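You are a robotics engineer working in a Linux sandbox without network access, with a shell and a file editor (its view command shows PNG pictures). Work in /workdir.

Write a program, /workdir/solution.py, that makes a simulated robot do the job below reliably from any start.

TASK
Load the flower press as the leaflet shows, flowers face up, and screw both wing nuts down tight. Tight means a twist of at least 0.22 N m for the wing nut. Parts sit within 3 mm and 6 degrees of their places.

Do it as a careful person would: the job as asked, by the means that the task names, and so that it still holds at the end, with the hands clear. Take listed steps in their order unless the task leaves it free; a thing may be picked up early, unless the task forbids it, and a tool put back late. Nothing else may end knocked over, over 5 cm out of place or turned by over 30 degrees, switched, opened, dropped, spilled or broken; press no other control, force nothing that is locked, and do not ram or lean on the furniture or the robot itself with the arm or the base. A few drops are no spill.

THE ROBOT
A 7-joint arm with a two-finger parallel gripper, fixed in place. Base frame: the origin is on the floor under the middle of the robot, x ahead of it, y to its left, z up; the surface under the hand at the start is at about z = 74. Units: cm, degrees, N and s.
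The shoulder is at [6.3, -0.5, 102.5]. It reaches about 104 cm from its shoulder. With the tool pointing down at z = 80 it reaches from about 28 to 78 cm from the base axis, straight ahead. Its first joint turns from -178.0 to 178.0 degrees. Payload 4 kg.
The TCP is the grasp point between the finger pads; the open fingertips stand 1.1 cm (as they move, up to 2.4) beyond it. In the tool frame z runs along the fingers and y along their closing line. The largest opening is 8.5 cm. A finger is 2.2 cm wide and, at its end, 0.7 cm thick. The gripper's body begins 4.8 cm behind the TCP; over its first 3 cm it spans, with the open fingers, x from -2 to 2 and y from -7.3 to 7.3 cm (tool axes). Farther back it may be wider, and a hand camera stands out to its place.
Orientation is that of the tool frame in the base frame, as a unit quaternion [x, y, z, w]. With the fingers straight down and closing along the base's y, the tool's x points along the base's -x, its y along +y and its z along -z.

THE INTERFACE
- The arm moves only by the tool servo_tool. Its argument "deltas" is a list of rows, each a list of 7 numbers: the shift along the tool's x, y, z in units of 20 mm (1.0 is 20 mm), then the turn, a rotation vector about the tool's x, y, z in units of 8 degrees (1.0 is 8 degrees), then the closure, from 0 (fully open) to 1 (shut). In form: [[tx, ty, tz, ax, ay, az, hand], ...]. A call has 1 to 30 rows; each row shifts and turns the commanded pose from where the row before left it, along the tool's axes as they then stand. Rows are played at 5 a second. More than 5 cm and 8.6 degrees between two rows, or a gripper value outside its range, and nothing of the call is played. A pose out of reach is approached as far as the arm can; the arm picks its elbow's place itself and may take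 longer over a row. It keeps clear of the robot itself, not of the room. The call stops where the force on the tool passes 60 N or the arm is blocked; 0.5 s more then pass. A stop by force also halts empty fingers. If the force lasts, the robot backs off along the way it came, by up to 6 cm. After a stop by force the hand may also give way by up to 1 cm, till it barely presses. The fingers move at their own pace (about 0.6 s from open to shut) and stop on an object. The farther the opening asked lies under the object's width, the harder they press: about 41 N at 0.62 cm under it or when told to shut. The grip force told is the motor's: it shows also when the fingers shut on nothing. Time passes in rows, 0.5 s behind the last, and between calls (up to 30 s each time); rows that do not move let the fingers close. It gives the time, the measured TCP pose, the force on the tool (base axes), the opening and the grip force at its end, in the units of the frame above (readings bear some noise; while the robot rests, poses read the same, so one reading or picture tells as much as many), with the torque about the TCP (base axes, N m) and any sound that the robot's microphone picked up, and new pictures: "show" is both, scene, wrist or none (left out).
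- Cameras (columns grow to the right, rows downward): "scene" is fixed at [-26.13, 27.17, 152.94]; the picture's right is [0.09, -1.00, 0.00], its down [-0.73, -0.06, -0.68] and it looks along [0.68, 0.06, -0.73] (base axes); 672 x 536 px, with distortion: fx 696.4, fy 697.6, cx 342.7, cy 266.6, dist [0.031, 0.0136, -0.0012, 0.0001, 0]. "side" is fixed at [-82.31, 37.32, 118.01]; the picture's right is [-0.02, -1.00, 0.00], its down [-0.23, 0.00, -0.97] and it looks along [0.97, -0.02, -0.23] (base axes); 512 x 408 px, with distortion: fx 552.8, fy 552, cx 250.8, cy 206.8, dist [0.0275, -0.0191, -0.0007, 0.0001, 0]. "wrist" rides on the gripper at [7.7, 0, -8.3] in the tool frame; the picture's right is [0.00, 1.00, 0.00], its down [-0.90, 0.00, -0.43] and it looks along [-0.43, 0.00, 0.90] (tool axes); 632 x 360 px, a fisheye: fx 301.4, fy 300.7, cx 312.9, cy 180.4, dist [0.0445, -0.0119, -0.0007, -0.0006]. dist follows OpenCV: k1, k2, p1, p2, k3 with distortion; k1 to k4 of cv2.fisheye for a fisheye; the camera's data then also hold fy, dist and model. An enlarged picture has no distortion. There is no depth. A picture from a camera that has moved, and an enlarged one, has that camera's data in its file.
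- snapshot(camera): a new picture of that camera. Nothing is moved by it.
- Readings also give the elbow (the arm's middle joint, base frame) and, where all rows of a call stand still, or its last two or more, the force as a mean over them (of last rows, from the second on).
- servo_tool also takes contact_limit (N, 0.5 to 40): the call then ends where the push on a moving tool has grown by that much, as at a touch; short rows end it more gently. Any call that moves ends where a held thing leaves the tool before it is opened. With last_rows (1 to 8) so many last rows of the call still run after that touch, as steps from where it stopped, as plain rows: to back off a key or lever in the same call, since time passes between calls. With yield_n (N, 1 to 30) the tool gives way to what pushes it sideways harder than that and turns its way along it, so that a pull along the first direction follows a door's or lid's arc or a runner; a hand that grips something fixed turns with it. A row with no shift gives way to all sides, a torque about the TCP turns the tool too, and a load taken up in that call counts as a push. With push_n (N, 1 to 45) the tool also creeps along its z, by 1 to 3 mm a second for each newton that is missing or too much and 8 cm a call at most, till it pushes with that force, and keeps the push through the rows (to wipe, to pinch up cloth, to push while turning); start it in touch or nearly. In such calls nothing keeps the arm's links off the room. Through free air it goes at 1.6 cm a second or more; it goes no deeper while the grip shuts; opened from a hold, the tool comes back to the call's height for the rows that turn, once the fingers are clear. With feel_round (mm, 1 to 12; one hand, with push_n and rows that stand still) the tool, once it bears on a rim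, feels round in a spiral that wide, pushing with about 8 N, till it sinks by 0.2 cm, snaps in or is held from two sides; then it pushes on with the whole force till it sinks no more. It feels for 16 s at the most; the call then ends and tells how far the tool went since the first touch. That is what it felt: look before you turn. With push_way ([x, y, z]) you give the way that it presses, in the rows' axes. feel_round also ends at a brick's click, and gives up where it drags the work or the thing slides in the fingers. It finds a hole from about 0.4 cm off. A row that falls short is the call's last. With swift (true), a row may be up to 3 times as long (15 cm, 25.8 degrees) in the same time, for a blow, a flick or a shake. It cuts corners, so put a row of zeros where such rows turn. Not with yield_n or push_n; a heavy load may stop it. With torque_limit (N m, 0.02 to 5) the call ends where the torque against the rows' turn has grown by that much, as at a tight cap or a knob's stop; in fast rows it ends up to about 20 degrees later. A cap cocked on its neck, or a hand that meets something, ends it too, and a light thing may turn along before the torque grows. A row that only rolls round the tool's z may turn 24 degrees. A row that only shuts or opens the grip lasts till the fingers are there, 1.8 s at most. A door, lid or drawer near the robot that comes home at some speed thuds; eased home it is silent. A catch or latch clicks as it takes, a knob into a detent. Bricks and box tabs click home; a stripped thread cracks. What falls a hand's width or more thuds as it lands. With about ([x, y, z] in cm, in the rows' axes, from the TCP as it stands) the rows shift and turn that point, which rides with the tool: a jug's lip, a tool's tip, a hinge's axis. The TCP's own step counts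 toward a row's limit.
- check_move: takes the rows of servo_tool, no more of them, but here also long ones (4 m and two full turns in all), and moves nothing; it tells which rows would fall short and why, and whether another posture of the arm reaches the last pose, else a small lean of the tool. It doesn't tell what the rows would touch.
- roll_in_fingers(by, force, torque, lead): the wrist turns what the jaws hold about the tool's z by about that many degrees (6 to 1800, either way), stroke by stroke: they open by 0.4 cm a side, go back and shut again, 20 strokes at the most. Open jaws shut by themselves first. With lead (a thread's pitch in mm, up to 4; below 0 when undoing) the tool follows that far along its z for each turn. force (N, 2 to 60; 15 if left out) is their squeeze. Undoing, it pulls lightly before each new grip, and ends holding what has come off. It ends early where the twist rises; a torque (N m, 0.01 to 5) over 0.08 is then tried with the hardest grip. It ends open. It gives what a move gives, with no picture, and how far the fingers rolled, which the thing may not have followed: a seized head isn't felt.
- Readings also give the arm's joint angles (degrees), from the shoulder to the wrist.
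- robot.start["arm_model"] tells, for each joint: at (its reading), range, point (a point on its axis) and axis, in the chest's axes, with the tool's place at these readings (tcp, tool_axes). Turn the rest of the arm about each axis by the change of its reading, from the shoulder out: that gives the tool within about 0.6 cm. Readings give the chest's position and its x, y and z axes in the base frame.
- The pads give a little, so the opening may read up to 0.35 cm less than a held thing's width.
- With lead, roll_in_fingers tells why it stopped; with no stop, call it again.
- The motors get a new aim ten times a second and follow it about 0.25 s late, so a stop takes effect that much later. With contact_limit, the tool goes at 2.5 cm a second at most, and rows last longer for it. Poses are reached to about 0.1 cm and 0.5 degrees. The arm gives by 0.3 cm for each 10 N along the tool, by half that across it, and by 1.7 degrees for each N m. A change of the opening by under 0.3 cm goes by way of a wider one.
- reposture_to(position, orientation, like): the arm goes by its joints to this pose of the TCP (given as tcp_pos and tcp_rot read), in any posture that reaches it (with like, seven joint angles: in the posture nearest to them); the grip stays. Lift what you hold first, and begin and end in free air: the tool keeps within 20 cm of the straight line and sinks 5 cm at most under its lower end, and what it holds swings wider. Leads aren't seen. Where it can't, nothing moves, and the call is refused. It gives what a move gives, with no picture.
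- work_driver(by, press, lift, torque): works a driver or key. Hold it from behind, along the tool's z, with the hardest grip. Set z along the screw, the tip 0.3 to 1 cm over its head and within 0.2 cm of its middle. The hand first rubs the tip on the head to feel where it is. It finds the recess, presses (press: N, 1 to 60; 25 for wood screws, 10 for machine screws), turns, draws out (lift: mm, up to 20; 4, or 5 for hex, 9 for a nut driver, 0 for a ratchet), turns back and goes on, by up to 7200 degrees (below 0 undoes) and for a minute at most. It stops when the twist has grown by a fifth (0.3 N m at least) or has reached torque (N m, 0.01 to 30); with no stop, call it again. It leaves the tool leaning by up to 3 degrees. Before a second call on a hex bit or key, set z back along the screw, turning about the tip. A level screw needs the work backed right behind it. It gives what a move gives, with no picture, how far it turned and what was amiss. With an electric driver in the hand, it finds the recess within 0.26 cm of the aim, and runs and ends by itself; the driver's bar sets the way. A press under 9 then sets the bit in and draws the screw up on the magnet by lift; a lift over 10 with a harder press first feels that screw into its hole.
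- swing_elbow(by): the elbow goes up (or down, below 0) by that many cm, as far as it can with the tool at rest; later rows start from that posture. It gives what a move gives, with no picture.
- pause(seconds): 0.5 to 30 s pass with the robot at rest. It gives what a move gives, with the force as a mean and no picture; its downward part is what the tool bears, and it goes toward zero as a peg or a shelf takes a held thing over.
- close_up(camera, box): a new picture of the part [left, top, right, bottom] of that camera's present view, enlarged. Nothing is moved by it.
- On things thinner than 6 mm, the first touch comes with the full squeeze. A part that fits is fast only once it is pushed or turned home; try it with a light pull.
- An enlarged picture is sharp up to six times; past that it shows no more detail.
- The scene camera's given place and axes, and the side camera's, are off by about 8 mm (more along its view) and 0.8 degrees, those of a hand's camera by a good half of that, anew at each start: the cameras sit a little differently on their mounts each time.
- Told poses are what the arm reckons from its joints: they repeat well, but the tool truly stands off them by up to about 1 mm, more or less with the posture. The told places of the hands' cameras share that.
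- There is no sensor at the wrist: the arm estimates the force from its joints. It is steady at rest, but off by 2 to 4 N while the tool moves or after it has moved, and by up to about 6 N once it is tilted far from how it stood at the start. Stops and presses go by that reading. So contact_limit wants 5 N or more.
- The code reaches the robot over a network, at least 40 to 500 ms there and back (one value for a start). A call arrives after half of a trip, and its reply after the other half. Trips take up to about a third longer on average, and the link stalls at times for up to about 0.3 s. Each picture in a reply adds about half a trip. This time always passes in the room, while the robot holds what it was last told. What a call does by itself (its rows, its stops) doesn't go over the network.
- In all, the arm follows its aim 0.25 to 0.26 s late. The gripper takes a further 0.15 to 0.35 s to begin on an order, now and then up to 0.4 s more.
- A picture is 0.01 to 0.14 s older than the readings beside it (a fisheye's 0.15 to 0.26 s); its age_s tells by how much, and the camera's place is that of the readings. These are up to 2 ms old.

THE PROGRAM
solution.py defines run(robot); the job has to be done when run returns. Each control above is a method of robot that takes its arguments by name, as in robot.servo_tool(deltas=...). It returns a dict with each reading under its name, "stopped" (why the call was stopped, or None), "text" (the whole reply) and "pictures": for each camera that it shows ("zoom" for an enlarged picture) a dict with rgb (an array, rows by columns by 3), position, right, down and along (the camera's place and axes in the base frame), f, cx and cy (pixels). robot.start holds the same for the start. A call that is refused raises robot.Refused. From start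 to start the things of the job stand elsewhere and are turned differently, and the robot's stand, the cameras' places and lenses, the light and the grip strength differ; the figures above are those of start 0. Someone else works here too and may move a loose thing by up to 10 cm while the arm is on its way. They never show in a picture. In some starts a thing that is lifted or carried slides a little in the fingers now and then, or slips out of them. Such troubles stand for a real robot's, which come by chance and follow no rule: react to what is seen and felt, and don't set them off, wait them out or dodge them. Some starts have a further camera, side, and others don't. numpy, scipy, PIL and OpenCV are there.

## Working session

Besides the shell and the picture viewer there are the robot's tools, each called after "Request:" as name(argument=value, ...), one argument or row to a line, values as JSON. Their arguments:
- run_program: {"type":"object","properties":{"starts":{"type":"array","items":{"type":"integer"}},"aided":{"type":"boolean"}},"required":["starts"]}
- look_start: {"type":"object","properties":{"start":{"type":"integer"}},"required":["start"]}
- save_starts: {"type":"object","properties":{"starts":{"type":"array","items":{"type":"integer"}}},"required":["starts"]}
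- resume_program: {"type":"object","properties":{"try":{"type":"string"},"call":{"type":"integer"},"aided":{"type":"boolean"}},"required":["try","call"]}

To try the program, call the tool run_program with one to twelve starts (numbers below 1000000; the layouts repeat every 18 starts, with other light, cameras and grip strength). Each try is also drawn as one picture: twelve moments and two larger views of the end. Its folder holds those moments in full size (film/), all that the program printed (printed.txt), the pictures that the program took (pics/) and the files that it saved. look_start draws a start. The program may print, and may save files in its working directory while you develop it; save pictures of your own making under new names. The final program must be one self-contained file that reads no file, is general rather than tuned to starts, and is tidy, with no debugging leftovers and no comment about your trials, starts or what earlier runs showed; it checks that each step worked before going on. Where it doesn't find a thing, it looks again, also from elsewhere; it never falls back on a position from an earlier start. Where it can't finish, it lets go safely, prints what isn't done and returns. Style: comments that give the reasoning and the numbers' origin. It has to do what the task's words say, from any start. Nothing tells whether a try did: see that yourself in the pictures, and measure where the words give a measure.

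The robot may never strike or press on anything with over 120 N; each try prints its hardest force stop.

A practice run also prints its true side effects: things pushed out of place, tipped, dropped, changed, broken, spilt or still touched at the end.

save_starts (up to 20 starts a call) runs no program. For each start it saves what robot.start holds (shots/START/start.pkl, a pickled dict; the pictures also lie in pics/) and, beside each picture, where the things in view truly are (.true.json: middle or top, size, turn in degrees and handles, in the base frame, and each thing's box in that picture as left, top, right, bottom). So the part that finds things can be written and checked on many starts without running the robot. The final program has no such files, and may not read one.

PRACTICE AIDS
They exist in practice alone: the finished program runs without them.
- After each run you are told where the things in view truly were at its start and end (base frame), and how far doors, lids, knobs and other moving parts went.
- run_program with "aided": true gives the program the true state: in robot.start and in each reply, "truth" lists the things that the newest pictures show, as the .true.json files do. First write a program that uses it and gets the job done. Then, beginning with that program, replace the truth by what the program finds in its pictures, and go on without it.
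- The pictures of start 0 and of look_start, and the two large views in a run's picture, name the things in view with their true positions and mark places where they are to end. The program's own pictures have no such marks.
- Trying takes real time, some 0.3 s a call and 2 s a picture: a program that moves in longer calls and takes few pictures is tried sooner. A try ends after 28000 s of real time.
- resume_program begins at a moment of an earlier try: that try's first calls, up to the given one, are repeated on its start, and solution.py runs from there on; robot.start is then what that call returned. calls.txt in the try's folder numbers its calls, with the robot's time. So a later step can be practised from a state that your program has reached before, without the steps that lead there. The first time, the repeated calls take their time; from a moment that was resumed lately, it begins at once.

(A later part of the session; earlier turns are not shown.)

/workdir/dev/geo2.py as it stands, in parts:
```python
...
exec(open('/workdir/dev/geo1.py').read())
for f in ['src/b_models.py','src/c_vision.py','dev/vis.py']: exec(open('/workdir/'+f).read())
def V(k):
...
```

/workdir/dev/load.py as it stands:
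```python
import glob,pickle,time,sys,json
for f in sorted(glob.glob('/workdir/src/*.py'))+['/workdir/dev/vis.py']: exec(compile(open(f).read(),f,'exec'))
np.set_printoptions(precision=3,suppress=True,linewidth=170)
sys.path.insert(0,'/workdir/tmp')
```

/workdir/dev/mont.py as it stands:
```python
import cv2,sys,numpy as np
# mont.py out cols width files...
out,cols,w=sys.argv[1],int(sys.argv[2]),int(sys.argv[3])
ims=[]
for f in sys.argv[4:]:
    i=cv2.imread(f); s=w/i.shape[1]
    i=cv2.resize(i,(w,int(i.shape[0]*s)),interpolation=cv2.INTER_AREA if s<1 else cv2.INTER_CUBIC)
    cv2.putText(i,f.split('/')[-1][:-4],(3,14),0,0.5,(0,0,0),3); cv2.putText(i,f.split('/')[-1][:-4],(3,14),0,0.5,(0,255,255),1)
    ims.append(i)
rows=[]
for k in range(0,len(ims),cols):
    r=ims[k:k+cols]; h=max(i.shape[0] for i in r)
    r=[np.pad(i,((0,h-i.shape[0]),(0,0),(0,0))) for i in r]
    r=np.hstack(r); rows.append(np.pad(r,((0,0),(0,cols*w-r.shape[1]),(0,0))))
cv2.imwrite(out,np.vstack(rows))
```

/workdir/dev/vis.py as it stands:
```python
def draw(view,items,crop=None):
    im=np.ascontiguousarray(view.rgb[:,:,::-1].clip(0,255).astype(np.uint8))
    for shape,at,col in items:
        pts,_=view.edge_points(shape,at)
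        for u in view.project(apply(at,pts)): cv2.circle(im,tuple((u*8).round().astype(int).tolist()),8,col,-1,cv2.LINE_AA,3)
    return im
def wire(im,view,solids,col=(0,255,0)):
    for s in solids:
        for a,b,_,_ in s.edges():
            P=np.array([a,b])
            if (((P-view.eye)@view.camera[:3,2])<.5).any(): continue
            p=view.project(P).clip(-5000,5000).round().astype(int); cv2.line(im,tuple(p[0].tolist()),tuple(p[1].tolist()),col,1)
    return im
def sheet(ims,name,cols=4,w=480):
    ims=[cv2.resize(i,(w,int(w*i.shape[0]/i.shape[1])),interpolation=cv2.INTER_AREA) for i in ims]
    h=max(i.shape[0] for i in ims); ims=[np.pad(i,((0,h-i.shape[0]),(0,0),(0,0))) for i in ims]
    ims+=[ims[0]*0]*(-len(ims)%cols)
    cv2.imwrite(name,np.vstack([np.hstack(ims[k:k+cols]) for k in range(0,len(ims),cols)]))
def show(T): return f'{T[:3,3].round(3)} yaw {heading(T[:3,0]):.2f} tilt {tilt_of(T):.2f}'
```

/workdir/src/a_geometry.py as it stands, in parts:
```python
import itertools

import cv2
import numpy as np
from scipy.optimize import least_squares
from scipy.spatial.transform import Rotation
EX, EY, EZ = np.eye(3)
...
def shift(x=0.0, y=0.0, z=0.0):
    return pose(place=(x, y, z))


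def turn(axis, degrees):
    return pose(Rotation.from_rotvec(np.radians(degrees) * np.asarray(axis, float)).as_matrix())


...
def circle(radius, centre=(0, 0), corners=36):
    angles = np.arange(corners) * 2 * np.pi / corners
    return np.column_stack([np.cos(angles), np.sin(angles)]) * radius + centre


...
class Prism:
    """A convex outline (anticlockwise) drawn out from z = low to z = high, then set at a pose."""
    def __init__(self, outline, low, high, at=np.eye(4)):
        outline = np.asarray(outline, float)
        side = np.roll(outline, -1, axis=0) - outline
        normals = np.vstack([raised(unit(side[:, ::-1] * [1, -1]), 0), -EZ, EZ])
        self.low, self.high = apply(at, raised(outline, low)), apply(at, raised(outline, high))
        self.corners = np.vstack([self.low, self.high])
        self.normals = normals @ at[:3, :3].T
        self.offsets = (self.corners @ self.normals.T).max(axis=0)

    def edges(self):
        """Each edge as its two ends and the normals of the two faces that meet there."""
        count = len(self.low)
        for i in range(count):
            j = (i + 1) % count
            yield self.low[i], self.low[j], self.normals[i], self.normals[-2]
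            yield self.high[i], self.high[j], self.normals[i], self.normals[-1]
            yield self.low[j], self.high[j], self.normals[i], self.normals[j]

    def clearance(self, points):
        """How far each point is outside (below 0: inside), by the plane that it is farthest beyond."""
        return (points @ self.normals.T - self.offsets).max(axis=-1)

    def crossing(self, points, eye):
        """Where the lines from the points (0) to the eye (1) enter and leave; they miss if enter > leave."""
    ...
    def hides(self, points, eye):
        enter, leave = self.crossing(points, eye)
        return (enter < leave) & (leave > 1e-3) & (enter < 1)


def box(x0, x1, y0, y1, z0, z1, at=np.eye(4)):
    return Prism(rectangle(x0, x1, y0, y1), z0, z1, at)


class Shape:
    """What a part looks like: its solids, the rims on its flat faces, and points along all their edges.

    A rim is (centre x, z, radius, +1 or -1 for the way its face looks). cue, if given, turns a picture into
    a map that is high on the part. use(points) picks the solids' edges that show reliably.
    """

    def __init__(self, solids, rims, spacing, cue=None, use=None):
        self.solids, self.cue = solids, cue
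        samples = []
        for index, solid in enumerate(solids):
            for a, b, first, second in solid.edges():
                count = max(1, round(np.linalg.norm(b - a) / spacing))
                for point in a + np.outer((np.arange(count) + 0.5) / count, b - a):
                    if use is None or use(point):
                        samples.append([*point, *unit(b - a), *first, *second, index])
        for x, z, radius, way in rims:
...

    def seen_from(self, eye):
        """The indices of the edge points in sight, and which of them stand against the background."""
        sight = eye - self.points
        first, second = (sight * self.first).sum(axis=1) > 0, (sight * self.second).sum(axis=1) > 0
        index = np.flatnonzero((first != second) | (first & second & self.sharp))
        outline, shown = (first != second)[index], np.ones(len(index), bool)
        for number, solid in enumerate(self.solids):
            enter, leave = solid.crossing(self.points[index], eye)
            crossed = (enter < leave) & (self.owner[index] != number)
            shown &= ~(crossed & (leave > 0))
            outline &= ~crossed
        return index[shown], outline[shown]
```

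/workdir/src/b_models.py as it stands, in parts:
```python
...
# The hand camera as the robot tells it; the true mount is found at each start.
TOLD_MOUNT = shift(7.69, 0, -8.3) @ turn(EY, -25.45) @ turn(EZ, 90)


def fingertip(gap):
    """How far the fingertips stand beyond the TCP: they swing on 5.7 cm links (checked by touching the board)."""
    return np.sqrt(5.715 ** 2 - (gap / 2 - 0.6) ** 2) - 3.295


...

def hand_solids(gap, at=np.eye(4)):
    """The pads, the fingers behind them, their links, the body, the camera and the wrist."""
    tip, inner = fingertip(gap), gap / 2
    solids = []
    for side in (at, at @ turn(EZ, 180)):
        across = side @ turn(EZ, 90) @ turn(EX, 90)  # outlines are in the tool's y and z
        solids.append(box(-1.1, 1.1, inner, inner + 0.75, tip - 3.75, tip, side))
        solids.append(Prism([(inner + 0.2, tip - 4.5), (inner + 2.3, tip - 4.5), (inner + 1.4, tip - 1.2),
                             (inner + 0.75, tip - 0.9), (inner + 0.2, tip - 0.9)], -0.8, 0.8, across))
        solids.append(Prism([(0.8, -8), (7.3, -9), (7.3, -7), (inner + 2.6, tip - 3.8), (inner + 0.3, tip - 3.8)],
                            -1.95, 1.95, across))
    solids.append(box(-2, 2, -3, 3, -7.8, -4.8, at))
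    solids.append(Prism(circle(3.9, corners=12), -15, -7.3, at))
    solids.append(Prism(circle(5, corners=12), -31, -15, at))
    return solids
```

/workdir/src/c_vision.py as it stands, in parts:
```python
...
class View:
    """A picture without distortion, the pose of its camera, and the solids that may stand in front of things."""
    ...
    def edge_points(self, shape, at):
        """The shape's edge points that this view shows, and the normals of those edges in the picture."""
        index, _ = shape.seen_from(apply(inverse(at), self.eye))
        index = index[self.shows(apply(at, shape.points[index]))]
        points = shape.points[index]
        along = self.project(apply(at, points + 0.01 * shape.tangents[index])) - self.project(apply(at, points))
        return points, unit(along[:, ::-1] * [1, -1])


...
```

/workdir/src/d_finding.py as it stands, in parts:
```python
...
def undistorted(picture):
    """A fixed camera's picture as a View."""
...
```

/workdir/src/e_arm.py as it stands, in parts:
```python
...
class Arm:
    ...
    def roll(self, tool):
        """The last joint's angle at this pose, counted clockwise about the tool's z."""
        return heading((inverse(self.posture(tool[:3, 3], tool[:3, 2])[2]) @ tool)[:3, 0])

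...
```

View /workdir/tmp/m.png

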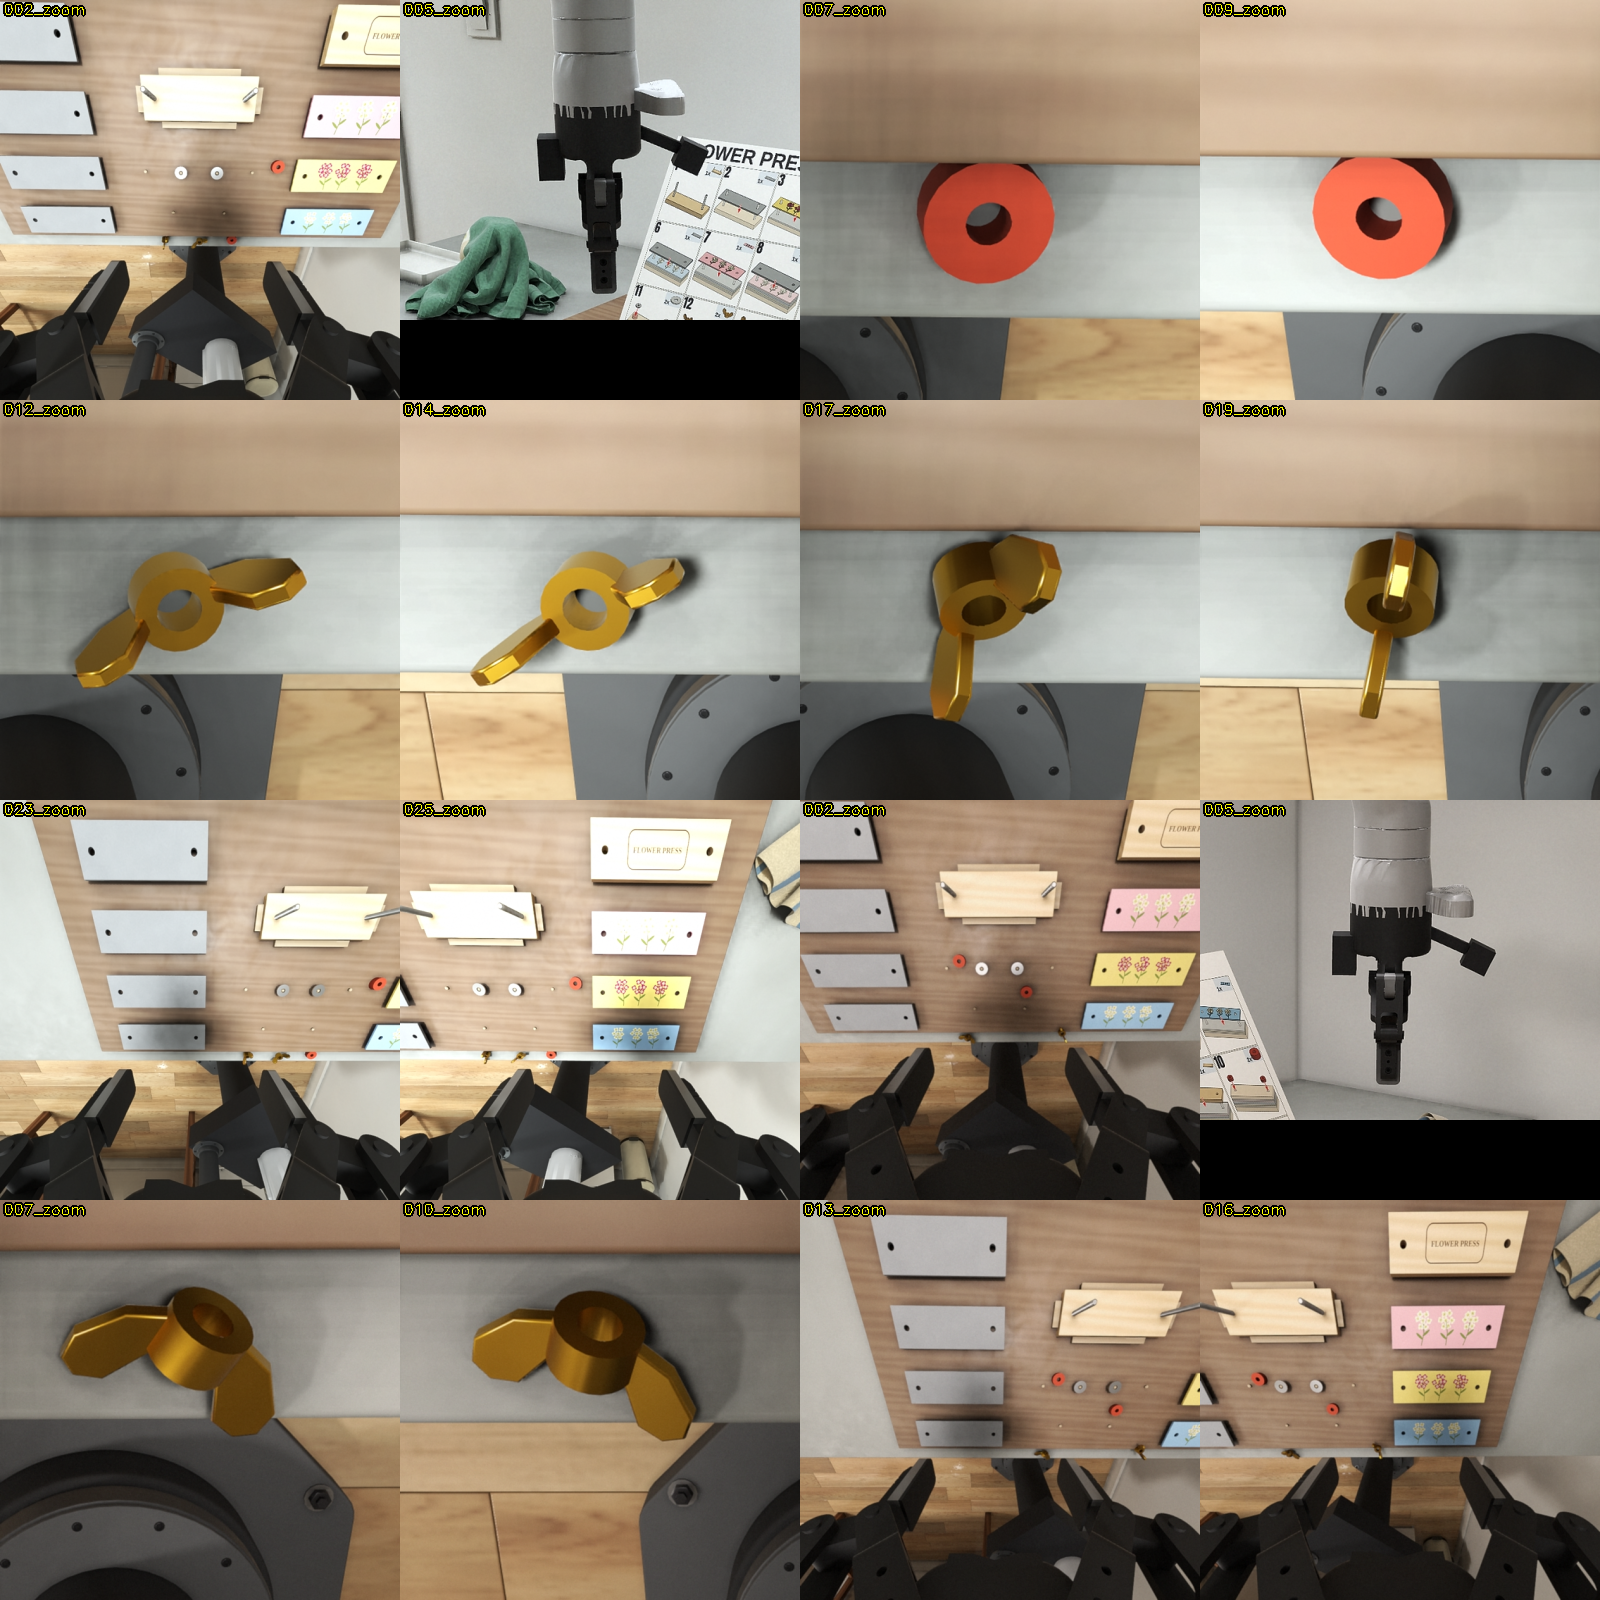

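```bash
cd /workdir; python3 dev/mont.py tmp/m2.png 2 800 runs/005_start{10,11,13,7}/hand.png; cat shots/0/pics/000_scene.true.json | head -c 2500; ls shots/0/pics
```

```text
{"time_s": 0.0, "things": [{"name": "felt pad", "centre": [17.8, 39.0, 76.2], "size": [15.0, 5.0, 0.4], "yaw": -45.0, "tilt": 0, "foot_top_z": [76.0, 76.4], "box": [210, 375, 332, 473]}, {"name": "yellow flower card", "centre": [55.3, 12.9, 76.1], "size": [15.0, 5.0, 0.3], "yaw": -45.0, "tilt": 0, "foot_top_z": [76.0, 76.3], "box": [425, 196, 513, 256]}, {"name": "felt pad", "centre": [23.5, 44.7, 76.2], "size": [15.0, 5.0, 0.4], "yaw": -45.0, "tilt": 0, "foot_top_z": [76.0, 76.4], "box": [176, 338, 293, 427]}, {"name": "blue flower card", "centre": [49.6, 7.2, 76.1], "size": [15.0, 5.0, 0.3], "yaw": -45.0, "tilt": 0, "foot_top_z": [76.0, 76.3], "box": [463, 221, 553, 286]}, {"name": "felt pad", "centre": [29.1, 50.3, 76.2], "size": [15.0, 5.0, 0.4], "yaw": -45.0, "tilt": 0, "foot_top_z": [76.0, 76.4], "box": [144, 304, 258, 386]}, {"name": "pink flower card", "centre": [61.0, 18.5, 76.1], "size": [15.0, 5.0, 0.3], "yaw": -45.0, "tilt": 0, "foot_top_z": [76.0, 76.3], "box": [390, 175, 476, 228]}, {"name": "felt pad", "centre": [34.8, 56.0, 76.2], "size": [15.0, 5.0, 0.4], "yaw": -45.0, "tilt": 0, "foot_top_z": [76.0, 76.4], "box": [115, 272, 225, 348]}, {"name": "press lid", "centre": [66.6, 24.2, 76.5], "size": [15.0, 5.0, 1.0], "yaw": -45.0, "tilt": 0, "foot_top_z": [76.0, 77.0], "box": [357, 155, 441, 203]}, {"name": "rubber buffer", "centre": [23.9, 26.0, 74.9], "size": [1.9, 1.9, 0.8], "yaw": 126.0, "tilt": 90, "foot_top_z": [73.6, 76.1], "box": [372, 385, 387, 400]}, {"name": "washer", "centre": [37.6, 31.0, 76.2], "size": [1.9, 1.9, 0.2], "yaw": 135.0, "tilt": 0, "foot_top_z": [76.1, 76.3],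 "box": [342, 297, 356, 309]}, {"name": "rubber buffer", "centre": [48.9, 22.8, 75.6], "size": [1.9, 1.9, 0.8], "yaw": -49.0, "tilt": 0, "foot_top_z": [75.2, 76.0], "box": [400, 246, 413, 258]}, {"name": "washer", "centre": [41.6, 27.0, 76.2], "size": [1.9, 1.9, 0.2], "yaw": 135.0, "tilt": 0, "foot_top_z": [76.1, 76.3], "box": [371, 279, 384, 289]}, {"name": "wing nut", "centre": [34.6, 39.9, 76.1], "size": [3.4, 1.3, 1.8], "yaw": 174.0, "tilt": 0, "foot_top_z": [75.2, 77.0], "box": [280, 304, 289, 325]}, {"name": "wing nut", "centre": [36.6, 15.7, 76.1], "size": [3.4, 1.3, 1.8], "yaw": -44.0, "tilt": 0, "foot_top_z": [75.2, 77.0], "box": [448, 306, 466, 323]}, {"name": "press base", "centre": [46.3, 35.7, 78.5], "size": [15.0, 5.0, 6.7], "yaw": -45.0, "tilt": 0, "foot_top_z": [75.2, 81.9], "box": [272, 211, 369, 295]}, {"name": "press board", "centre": [49.9, 39.000_scene.json
000_scene.png
000_scene.true.json
000_side.json
000_side.png
000_side.true.json
000_wrist.json
000_wrist.png
000_wrist.true.json
```

Request:
save_starts(
  starts=[18,21,28,46,500,99999],
)

```text
shots/18: start.pkl, pics/000_scene.true.json, pics/000_wrist.true.json, pics/000_side.true.json
shots/21: start.pkl, pics/000_scene.true.json, pics/000_wrist.true.json, pics/000_side.true.json
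shots/28: start.pkl, pics/000_scene.true.json, pics/000_wrist.true.json, pics/000_side.true.json
shots/46: start.pkl, pics/000_scene.true.json, pics/000_wrist.true.json, pics/000_side.true.json
shots/500: start.pkl, pics/000_scene.true.json, pics/000_wrist.true.json, pics/000_side.true.json
shots/99999: start.pkl, pics/000_scene.true.json, pics/000_wrist.true.json, pics/000_side.true.json
```

View /workdir/tmp/m2.png

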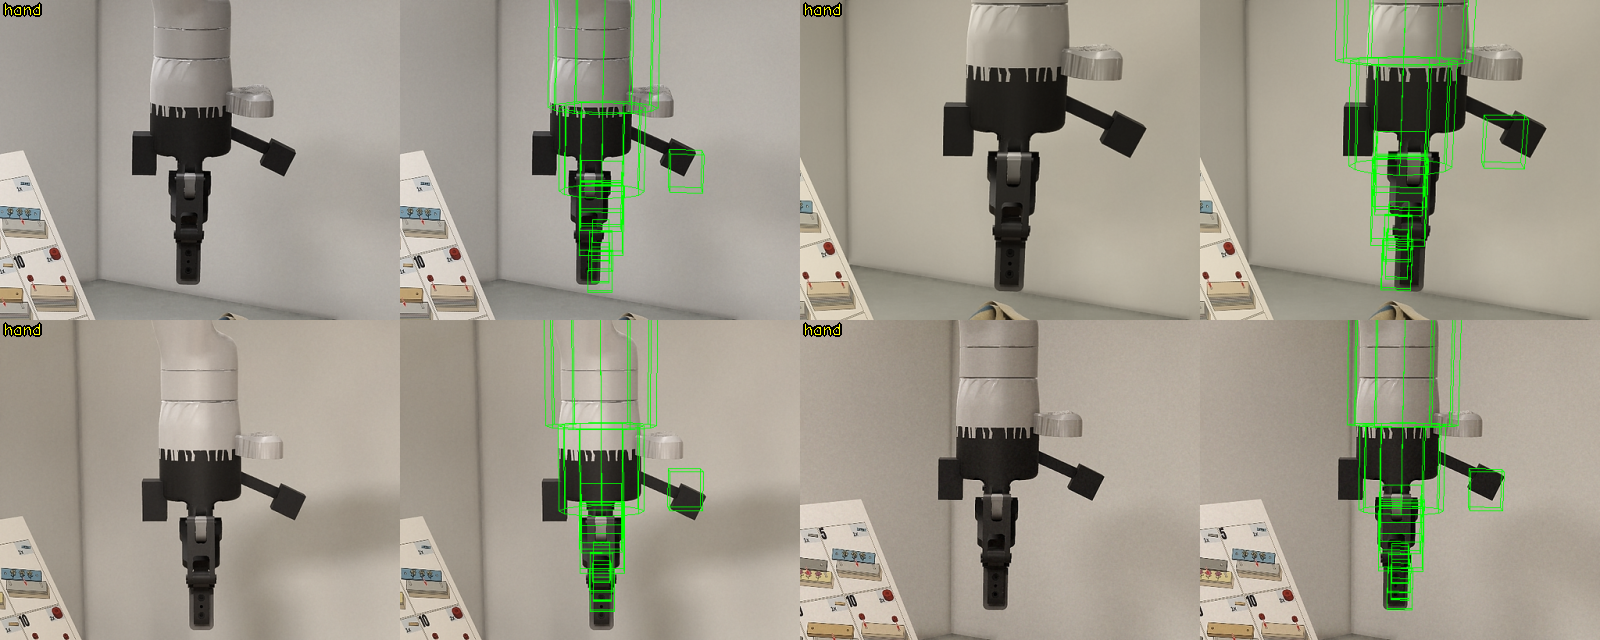

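```bash
cd /workdir; python3 tmp/tr.py 0 18 3 21 10 28 46 14 500 9 99999
```

```text
== 0 base [46.3 35.7] -45 robot in base frame [ -7.5 -58. ] 16 ['press lid', 'press base', 'press board']
    rubber buffer [ -9.  -22.7] [23.9, 26.0, 74.9] r=32 [1.9, 1.9, 0.8] 171 90 [73.6, 76.1]
    rubber buffer [11.  -7.3] [48.9, 22.8, 75.6] r=49 [1.9, 1.9, 0.8] -4 0 [75.2, 76.0]
    wing nut [-11.2  -5.3] [34.6, 39.9, 76.1] r=49 [3.4, 1.3, 1.8] -141 0 [75.2, 77.0]
    wing nut [  7.3 -21. ] [36.6, 15.7, 76.1] r=34 [3.4, 1.3, 1.8] 1 0 [75.2, 77.0]
== 18 base [46.3 35.7] -45 robot in base frame [ -7.5 -58. ] 15 ['press lid', 'press base']
    rubber buffer [ -9.  -22.7] [23.9, 26.0, 74.9] r=32 [1.9, 1.9, 0.8] 171 90 [73.6, 76.1]
    rubber buffer [11.  -7.3] [48.9, 22.8, 75.6] r=49 [1.9, 1.9, 0.8] -4 0 [75.2, 76.0]
    wing nut [-11.2  -5.3] [34.6, 39.9, 76.1] r=49 [3.4, 1.3, 1.8] -141 0 [75.2, 77.0]
    wing nut [  7.3 -21. ] [36.6, 15.7, 76.1] r=34 [3.4, 1.3, 1.8] 1 0 [75.2, 77.0]
== 3 base [42.8 46.3] -45 robot in base frame [  2.5 -63. ] 16 ['press lid', 'press base']
    rubber buffer [12.3 -8.5] [45.5, 31.6, 75.6] r=51 [1.9, 1.9, 0.8] -22 0 [75.2, 76.0]
    rubber buffer [  6.5 -22.5] [31.5, 25.8, 74.4] r=36 [1.9, 1.9, 0.8] 9 0 [74.0, 74.8]
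    wing nut [  0.2 -23. ] [26.7, 29.9, 74.9] r=36 [3.4, 1.3, 1.8] 28 0 [74.0, 75.8]
    wing nut [ -6.5 -22.7] [22.1, 34.8, 75.1] r=38 [3.4, 1.3, 1.8] 70 26 [73.5, 76.7]
== 21 base [42.8 46.3] -45 robot in base frame [  2.5 -63. ] 16 ['press lid', 'press base', 'press board']
    rubber buffer [12.3 -8.5] [45.5, 31.6, 75.6] r=51 [1.9, 1.9, 0.8] -22 0 [75.2, 76.0]
    rubber buffer [  6.5 -22.5] [31.5, 25.8, 74.4] r=36 [1.9, 1.9, 0.8] 10 0 [74.0, 74.8]
    wing nut [  0.2 -23. ] [26.7, 29.9, 74.9] r=36 [3.4, 1.3, 1.8] 28 0 [74.0, 75.8]
    wing nut [ -6.5 -22.7] [22.1, 34.8, 75.1] r=38 [3.4, 1.3, 1.8] 70 26 [73.5, 76.7]
== 10 base [46.3 49.9] -45 robot in base frame [  2.6 -68. ] 16 ['press lid', 'press base', 'press board']
    rubber buffer [  4.5 -13.4] [40.0, 37.2, 75.6] r=50 [1.9, 1.9, 0.8] 103 0 [75.2, 76.0]
    rubber buffer [-6.3 -8.4] [35.9, 48.4, 75.6] r=57 [1.9, 1.9, 0.8] -122 0 [75.2, 76.0]
    wing nut [ 11.8 -21.4] [39.5, 26.4, 76.1] r=43 [3.4, 1.3, 1.8] -64 0 [75.2, 77.1]
    wing nut [ -6.5 -23.3] [25.2, 38.0, 74.5] r=43 [3.4, 1.3, 1.8] -22 117 [73.5, 75.5]
== 28 base [46.3 49.9] -45 robot in base frame [  2.6 -68. ] 14 ['press lid']
    rubber buffer [  4.5 -13.4] [40.0, 37.2, 75.6] r=50 [1.9, 1.9, 0.8] 103 0 [75.2, 76.0]
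    rubber buffer [-6.3 -8.4] [35.9, 48.4, 75.6] r=57 [1.9, 1.9, 0.8] -122 0 [75.2, 76.0]
    wing nut [ 11.8 -21.4] [39.5, 26.4, 76.1] r=43 [3.4, 1.3, 1.8] -64 0 [75.2, 77.1]
    wing nut [ -6.5 -23.3] [25.2, 38.0, 74.5] r=43 [3.4, 1.3, 1.8] -22 117 [73.5, 75.5]
== 46 base [46.3 49.9] -45 robot in base frame [  2.6 -68. ] 16 ['press lid', 'press base', 'press board']
    rubber buffer [  4.5 -13.4] [40.0, 37.2, 75.6] r=50 [1.9, 1.9, 0.8] 103 0 [75.2, 76.0]
    rubber buffer [-6.3 -8.4] [35.9, 48.4, 75.6] r=57 [1.9, 1.9, 0.8] -122 0 [75.2, 76.0]
    wing nut [ 11.8 -21.4] [39.5, 26.4, 76.1] r=43 [3.4, 1.3, 1.8] -64 0 [75.2, 77.1]
    wing nut [ -6.5 -23.3] [25.2, 38.0, 74.5] r=43 [3.4, 1.3, 1.8] -22 117 [73.5, 75.5]
== 14 base [49.9 32.2] -45 robot in base frame [-12.5 -58. ] 16 ['press lid', 'press base', 'press board']
    rubber buffer [-6.4 -6.6] [40.7, 32.1, 75.6] r=47 [1.9, 1.9, 0.8] 154 0 [75.2, 76.0]
    rubber buffer [-12.    6.5] [46.0, 45.3, 75.6] r=60 [1.9, 1.9, 0.8] 93 0 [75.2, 76.0]
    wing nut [ 7.2 -8.5] [48.9, 21.1, 76.1] r=48 [3.4, 1.3, 1.8] -12 0 [75.2, 77.0]
    wing nut [ -2.6 -13.5] [38.5, 24.5, 76.1] r=41 [3.4, 1.3, 1.8] 31 0 [75.2, 77.0]
== 500 base [49.9 32.2] -45 robot in base frame [-12.5 -58. ] 16 ['press lid', 'press base', 'press board']
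    rubber buffer [-6.4 -6.6] [40.7, 32.1, 75.6] r=47 [1.9, 1.9, 0.8] 154 0 [75.2, 76.0]
    rubber buffer [-12.    6.5] [46.0, 45.3, 75.6] r=60 [1.9, 1.9, 0.8] 93 0 [75.2, 76.0]
    wing nut [ 7.2 -8.5] [48.9, 21.1, 76.1] r=48 [3.4, 1.3, 1.8] -12 0 [75.2, 77.0]
    wing nut [ -2.6 -13.5] [38.5, 24.5, 76.1] r=41 [3.4, 1.3, 1.8] 31 0 [75.2, 77.0]
== 9 base [46.3 49.9] -45 robot in base frame [  2.6 -68. ] 16 ['press lid', 'press base', 'press board']
    rubber buffer [9.  8.6] [58.7, 49.6, 75.6] r=72 [1.9, 1.9, 0.8] 173 0 [75.2, 76.0]
    rubber buffer [-10.4 -17.3] [26.7, 45.0, 75.6] r=50 [1.9, 1.9, 0.8] -128 0 [75.2, 76.0]
    wing nut [-9.2  7.4] [45.0, 61.7, 76.1] r=73 [3.4, 1.3, 1.8] 19 0 [75.2, 77.0]
    wing nut [  6.6 -13.8] [41.2, 35.5, 76.1] r=50 [3.4, 1.3, 1.8] -146 0 [75.2, 77.0]
== 99999 base [46.3 49.9] -45 robot in base frame [  2.6 -68. ] 14 ['press lid']
    rubber buffer [9.  8.6] [58.7, 49.6, 75.6] r=72 [1.9, 1.9, 0.8] 173 0 [75.2, 76.0]
    rubber buffer [-10.4 -17.3] [26.7, 45.0, 75.6] r=50 [1.9, 1.9, 0.8] -128 0 [75.2, 76.0]
    wing nut [-9.2  7.4] [45.0, 61.7, 76.1] r=73 [3.4, 1.3, 1.8] 19 0 [75.2, 77.0]
    wing nut [  6.6 -13.8] [41.2, 35.5, 76.1] r=50 [3.4, 1.3, 1.8] -146 0 [75.2, 77.0]
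```

```bash
cd /workdir; cat dev/geo1.py; cat dev/t1.py | head -60; python3 - <<'E'
import json
for t in json.load(open('shots/0/pics/000_scene.true.json'))['things'][14:]: print(t)
E
ls runs/003_start0/pics | grep png | tr '\n' ' '
```

```text
import pickle,sys
exec(open('/workdir/src/a_geometry.py').read())
np.set_printoptions(precision=3,suppress=True,linewidth=150)
L=pickle.load(open('/workdir/runs/003_start0/log.pkl','rb'))
a=np.radians(-45); BF=turn(EZ,-45)@shift(7.5,58,0)
M=pose(Rotation.from_rotvec(np.radians([-0.276,0.079,-0.497])).as_matrix(),[0.038,-0.026,-0.362])
def cam(k):
    p=L[k][1]['pictures']['zoom']
    return inverse(BF)@pose(np.column_stack([p['right'],p['down'],p['along']]),p['position'])@M,p
def ray(k,uv):
    T,p=cam(k); return T[:3,3],T[:3,:3]@[(uv[0]-p['cx'])/p['f'],(uv[1]-p['cy'])/p['f'],1]
def proj(k,X):
    T,p=cam(k); q=apply(inverse(T),X); return q[...,:2]/q[...,2:]*p['f']+[p['cx'],p['cy']]
def tri(obs):
    A=0;b=0
    for k,uv in obs:
        c,d=ray(k,uv); d=unit(d); P=np.eye(3)-np.outer(d,d); A=A+P; b=b+P@c
    return np.linalg.solve(A,b)
def plane(k,uv,ax,val):
    c,d=ray(k,uv); return c+d*(val-c[ax])/d[ax]
if __name__=='__main__':
    print([(k,t) for k,(t,r) in enumerate(L)])
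    s=632/400
    hub=tri([(21,(309.5,297.5)),(20,(199.5*s,(625-400)*s)),(19,(197*s,(589-400)*s))]); print('hub top',hub)
    for uv in [(233,232),(169,253),(98,320),(93,370),(131,392),(188,376),(247,290)]:
        print(uv,plane(21,uv,1,hub[1]-.12)-[hub[0],hub[1],75.2])
    for uv in [(232,297),(387,297),(269,297),(349,297)]: print(plane(21,uv,2,hub[2])-hub)
    print(plane(21,(310,173),1,hub[1]-.65))
    st=tri([(14,(185*s,236*s)),(15,(188.5*s,235*s)),(16,(189*s,246*s)),(17,(200*s,244*s))]); print('stud',st)
    for uv in [(169,235),(208,235),(160,235),(218,235)]: print(plane(15,np.array(uv)*s,2,st[2])-st)
    s2=632/380
    for name,o in [('base corner',[(10,(146.5,825-760)),(11,(689-380,915-760))]),('base corner2',[(10,(236,825-760)),(11,(678-380,985-760))]),('fence',[(10,(136,865-760)),(11,(653-380,899-760))]),('endfence',[(10,(165,808-760)),(11,(696-380,927-760))])]:
        print(name,tri([(k,np.array(uv)*s2) for k,uv in o]))
    print('leaflet foot',plane(0,np.array([182,293])*s2,2,75.2),plane(5,np.array([198,675-380])*s2,2,75.2),plane(3,np.array([1255-1140,268])*s2,2,75.2))
    print('board',plane(0,np.array([316,48])*s2,2,75.2),plane(5,np.array([67,430-380])*s2,2,75.2))
    print('pins',plane(0,np.array([24,102])*s2,2,75.5),plane(0,np.array([76,165])*s2,2,75.5),plane(5,np.array([358,484-380])*s2,2,75.5))
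    print('table edge',plane(0,np.array([200,15])*s2,2,74))
exec(open('/workdir/dev/load.py').read())
import tr
for i in range(18):
    d=pickle.load(open(f'shots/{i}/start.pkl','rb')); o,a,R=tr.frame(tr.things(i)); t=time.time()
    v=undistorted(d['pictures']['scene'])
    P=find_plates(v,level(v.on_level(v.centre,76.3)),55)
    B,n=board_from_plates(P,75.2)
    print(i,len(P),n,B[:2,3]-o,round(heading(B[:3,0]),1),np.linalg.norm(v.on_level(v.centre,76.3)[:2]-o).round(),round(time.time()-t,1))
L=pickle.load(open('/workdir/runs/003_start0/log.pkl','rb'))
BF=turn(EZ,-45)@shift(7.5,58,75.2)
S={}
for k in range(10):
    p=L[k][1]['pictures']['zoom']; c=told_camera(p); tool=c@inverse(TOLD_MOUNT)
    v=View(p,c,tool,hand_solids(8.5,tool)); out=[]
    for P in find_plates(v,BF@shift(-22.5 if k<5 else 22.5,-6,1.1),20):
        sh=SHAPES['felt pad' if k<5 else 'blue card']
        if abs(wrap(heading(P[:3,0])+45))>90: P=P@turn(EZ,180)
        T=search(sh,P@shift(z=-.35),v,[.3,.3,.6,0,0,3],.1)
        T,q=fit(sh,T,[v],.25,[1,1,1,3,3,5]); l=inverse(BF)@T; out.append(f'{l[:3,3].round(2)} {q:.2f}')
        if q>.6 and not(l[0,3]>0 and l[1,3]>3): S.setdefault((k<5,round((l[1,3]+17.8)/8)),[]).append((k,v,T))
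    print(k,out)
for ks in [range(10),[1,4,6,8],[0,1,2,3,4],[5,6,7,8],[1,4]]:
    SS=[[(v,T) for k,v,T in s if k in ks] for s in S.values()]
    m,e=solve_mount([s for s in SS if len(s)>1])
    k=30;p=L[k][1]['pictures']['zoom']; tool=told_camera(p)@inverse(TOLD_MOUNT); v=View(p,tool@m)
    sh=fingertip_shape(6.0); T,q=fit(sh,tool,[v],.8,[0,0,1,0,0,0]); m=inverse(T)@tool@m
    print(ks,m[:3,3],np.degrees(Rotation.from_matrix((inverse(TOLD_MOUNT)@m)[:3,:3]).as_rotvec()),e,q)
print((TOLD_MOUNT@[0.038,-0.026,-0.362,1]))
{'name': 'press base', 'centre': [46.3, 35.7, 78.5], 'size': [15.0, 5.0, 6.7], 'yaw': -45.0, 'tilt': 0, 'foot_top_z': [75.2, 81.9], 'box': [272, 211, 369, 295]}
{'name': 'press board', 'centre': [49.9, 39.2, 75.1], 'size': [70.0, 53.0, 2.3], 'yaw': -45.0, 'tilt': 0, 'foot_top_z': [74.0, 76.3], 'box': [12, 89, 569, 516]}
000_scene.png 000_side.png 000_wrist.png 003_zoom.png 006_zoom.png 008_zoom.png 011_zoom.png 013_zoom.png 016_zoom.png 018_zoom.png 021_zoom.png 023_zoom.png 025_zoom.png 028_zoom.png 030_zoom.png 033_zoom.png 035_zoom.png 037_zoom.png 040_zoom.png 042_zoom.png 045_zoom.png 047_zoom.png 050_zoom.png 052_zoom.png 054_zoom.png 057_zoom.png 059_zoom.png 062_zoom.png 064_zoom.png 067_zoom.png 069_zoom.png 072_zoom.png 075_zoom.png 078_zoom.png 080_zoom.png 082_zoom.png 085_zoom.png 
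```

```bash
cd /workdir; python3 dev/mont.py tmp/m.png 7 228 runs/003_start0/pics/*zoom.png; cat > dev/t2.py <<'E'
exec(open('/workdir/dev/load.py').read())
BF=turn(EZ,-45)@shift(7.5,58,75.2)
d=pickle.load(open('shots/0/start.pkl','rb')); ims=[]
for c in ('scene','side'):
    v=undistorted(d['pictures'][c]); im=draw(v,[])
    for lean,col in ((15,(0,0,255)),(25,(0,255,0))):
        wire(im,v,[box(-21.2,21.2,0,.1,0,30,BF@shift(0,12.4,0)@turn(EX,-lean))],col)
    ims.append(im)
sheet(ims,'tmp/m2.png',2,800)
E
python3 dev/t2.py
```

```text
(no output)
```

View /workdir/tmp/m.png

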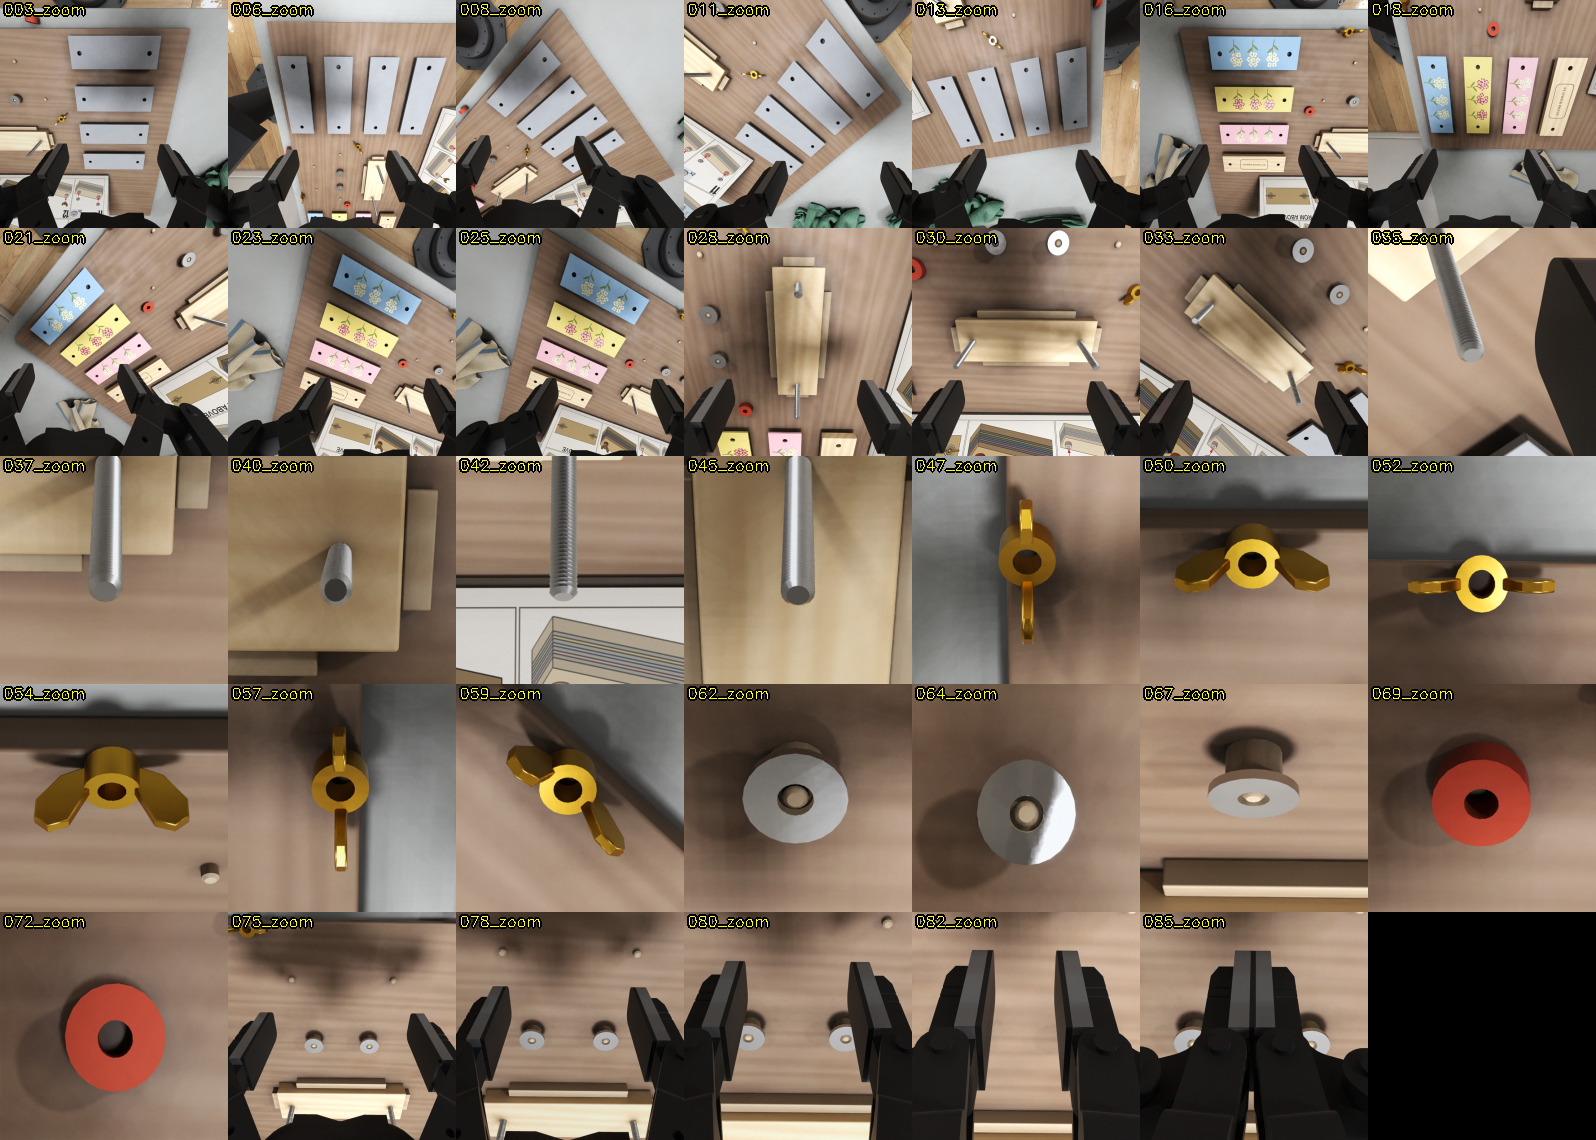

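View /workdir/tmp/m2.png

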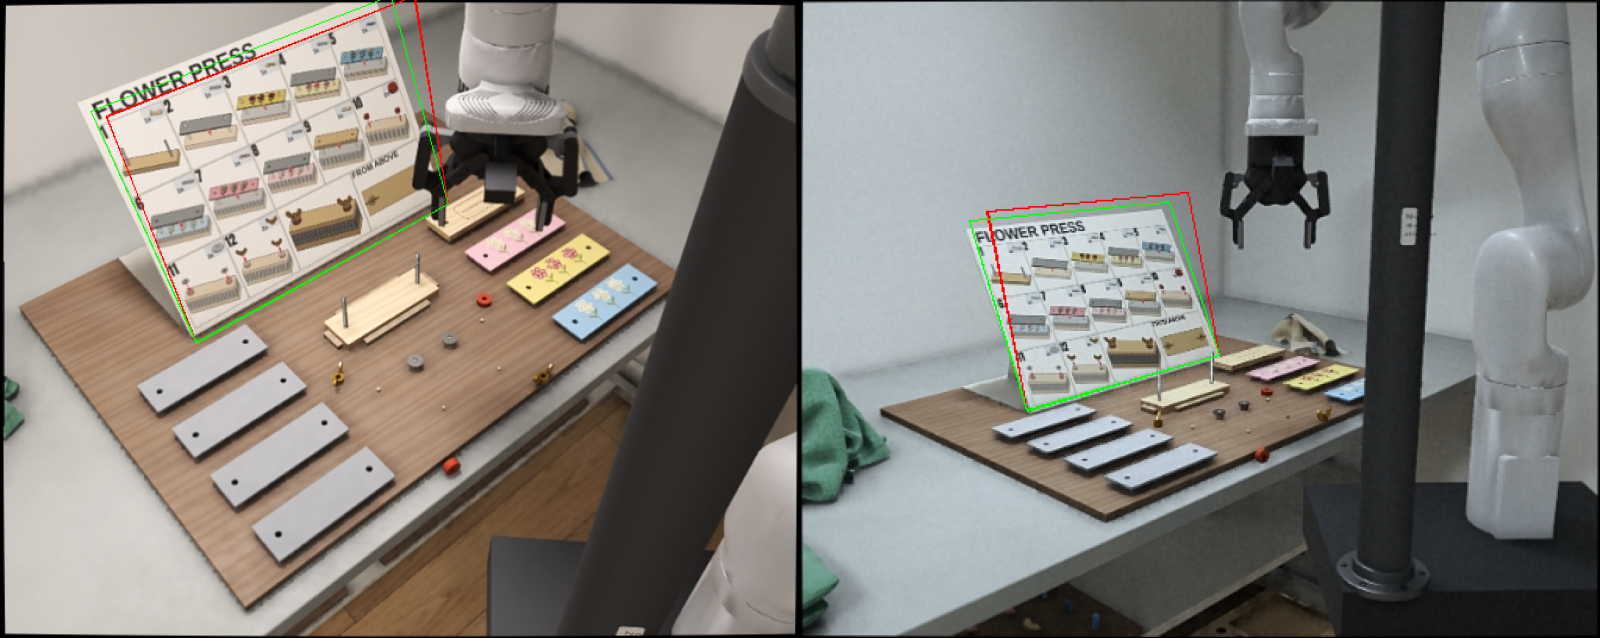

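```bash
cd /workdir; python3 - <<'E'
import re
p='src/a_geometry.py'; s=open(p).read()
s=s.replace('import itertools\n','import functools\nimport itertools\n').replace('import least_squares','import least_squares, linear_sum_assignment')
s=s.replace('''        outline = np.asarray(outline, float)
        side =''','''        outline = np.asarray(outline, float)
        self.plan, self.at = (outline, low, high), at
        side =''')
s=s.replace('''    def edges(self):
        """Each edge''','''    def placed(self, at):
        return Prism(*self.plan, at @ self.at)

    def skin(self, spacing):
        """Points all over the surface, about so far apart."""
        def steps(a, b):
            return np.linspace(a, b, int(np.linalg.norm(b - a, axis=-1).max() / spacing) + 2)

        rings = [0 * self.low + self.low.mean(axis=0), self.low, self.high, 0 * self.high + self.high.mean(axis=0)]
        return np.vstack([steps(p, q)[1:] for a, b in zip(rings, rings[1:]) for ring in steps(a, b)[1:]
                          for p, q in zip(ring, np.roll(ring, 1, axis=0))])

    def edges(self):
        """Each edge''')
s=s.replace('''    def clearance(self, points):
        """How far each point is outside (below 0: inside), by the plane that it is farthest beyond."""
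        return (points @ self.normals.T - self.offsets).max(axis=-1)

''','')
s=s.replace('''    A rim is (centre x, z, radius, +1 or -1 for the way its face looks). cue, if given, turns a picture into
    a map that is high on the part. use(points) picks the solids' edges that show reliably.
    """

    def __init__(self, solids, rims, spacing, cue=None, use=None):
        self.solids, self.cue = solids, cue''','''    A rim is (centre x, z, radius, +1 or -1 for the way its face looks). use(point) picks the solids' edges
    that show reliably.
    """

    def __init__(self, solids, rims, spacing, use=None):
        self.solids = solids''')
s=s[:s.index('    def seen_from')]+'''    def seen_from(self, eye):
        """The indices of the edge points that are in sight."""
        sight = eye - self.points
        first, second = (sight * self.first).sum(axis=1) > 0, (sight * self.second).sum(axis=1) > 0
        index = np.flatnonzero((first != second) | (first & second & self.sharp))
        for number, solid in enumerate(self.solids):
            index = index[(self.owner[index] == number) | ~solid.hides(self.points[index], eye)]
        return index
'''
open(p,'w').write(s)
p='src/c_vision.py'; s=open(p).read()
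s=s.replace('index, _ = shape.seen_from','index = shape.seen_from')
open(p,'w').write(s)
p='src/b_models.py'; s=open(p).read()
s=s[:s.index('def hand_solids')]+'''def finger_solids(gap):
    """The two pads and the fingers' ends behind them."""
    tip, inner = fingertip(gap), gap / 2
    back = [(inner + 0.2, tip - 4.5), (inner + 2.3, tip - 4.5), (inner + 1.4, tip - 1.2), (inner + 0.75, tip - 0.9),
            (inner + 0.2, tip - 0.9)]
    finger = [box(-1.1, 1.1, inner, inner + 0.72, tip - 3.75, tip), Prism(back, -0.8, 0.8, ACROSS)]
    return finger + [solid.placed(turn(EZ, 180)) for solid in finger]


def hand_solids(gap):
    """The rest, as the side camera shows it: links, palm, wrist, camera, plug, and the arm's own sensor."""
    tip, inner = fingertip(gap), gap / 2
    links = Prism([(0.8, -10.5), (7.3, -9), (7.3, -7), (inner + 2.6, tip - 3.8), (inner + 0.3, tip - 3.8), (0.8, -8)],
                  -1.95, 1.95, ACROSS)
    return [links, links.placed(turn(EZ, 180)), box(-2, 2, -3, 3, -10.5, -4.8), Prism(circle(4.2, corners=10), -35, -10.5),
            box(4, 10.4, -1.7, 1.7, -13, -8.9), box(-5.1, -2.7, -1.7, 1.7, -13.2, -9), box(3.5, 8.7, -4.7, 4.7, -17.7, -14.7)]
'''
s=s.replace('''TOLD_MOUNT = shift(7.69, 0, -8.3) @ turn(EY, -25.45) @ turn(EZ, 90)
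''','''TOLD_MOUNT = shift(7.69, 0, -8.3) @ turn(EY, -25.45) @ turn(EZ, 90)
ACROSS = turn(EZ, 90) @ turn(EX, 90)  # for outlines that are drawn in the tool's y and z
''')
open(p,'w').write(s)
E
cat > dev/t3.py <<'E'
exec(open('/workdir/dev/load.py').read())
def loadview(f,mount=None):
    d=pickle.load(open(f,'rb')); cam=d['camera'] if mount is None else d['tool']@mount
    v=View(d,cam,d['tool'],[s.placed(d['tool']) for s in finger_solids(d['gap'])+hand_solids(d['gap'])[:3]]); v.point=d['point']; return v
if __name__=='__main__':
  ims=[]
  for f in ['3/views/0019','3/views/0021','10/views/0002','11/views/0002','13/views/0002','7/views/0002','10/views/0006','11/views/0006']:
    v=loadview(f'runs/005_start{f}.pkl'); r,g,b=np.moveaxis(cv2.GaussianBlur(v.rgb,(0,0),.8)+8,2,0)
    ims+= [draw(v,[]), cv2.applyColorMap((((g-b)/(g+b)).clip(0,1)*255).astype(np.uint8),cv2.COLORMAP_TURBO), cv2.applyColorMap((((r-g)/(r+g)).clip(0,1)*255).astype(np.uint8),cv2.COLORMAP_TURBO)]
  bar=cv2.applyColorMap(np.tile(np.linspace(0,255,632).astype(np.uint8),(30,1)),cv2.COLORMAP_TURBO); bar[:,::63]=0; ims[1][-30:]=bar
  sheet(ims,'tmp/m.png',6,300)
E
ls runs/005_start{10,11,13,7}/views; python3 dev/t3.py
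```

```text
runs/005_start10/views:
0002.pkl
0006.pkl
0008.pkl
0011.pkl
0013.pkl

runs/005_start11/views:
0002.pkl
0006.pkl
0008.pkl
0011.pkl
0013.pkl

runs/005_start13/views:
0002.pkl
0006.pkl
0008.pkl
0011.pkl
0013.pkl

runs/005_start7/views:
0002.pkl
0006.pkl
0008.pkl
0011.pkl
0013.pkl
```

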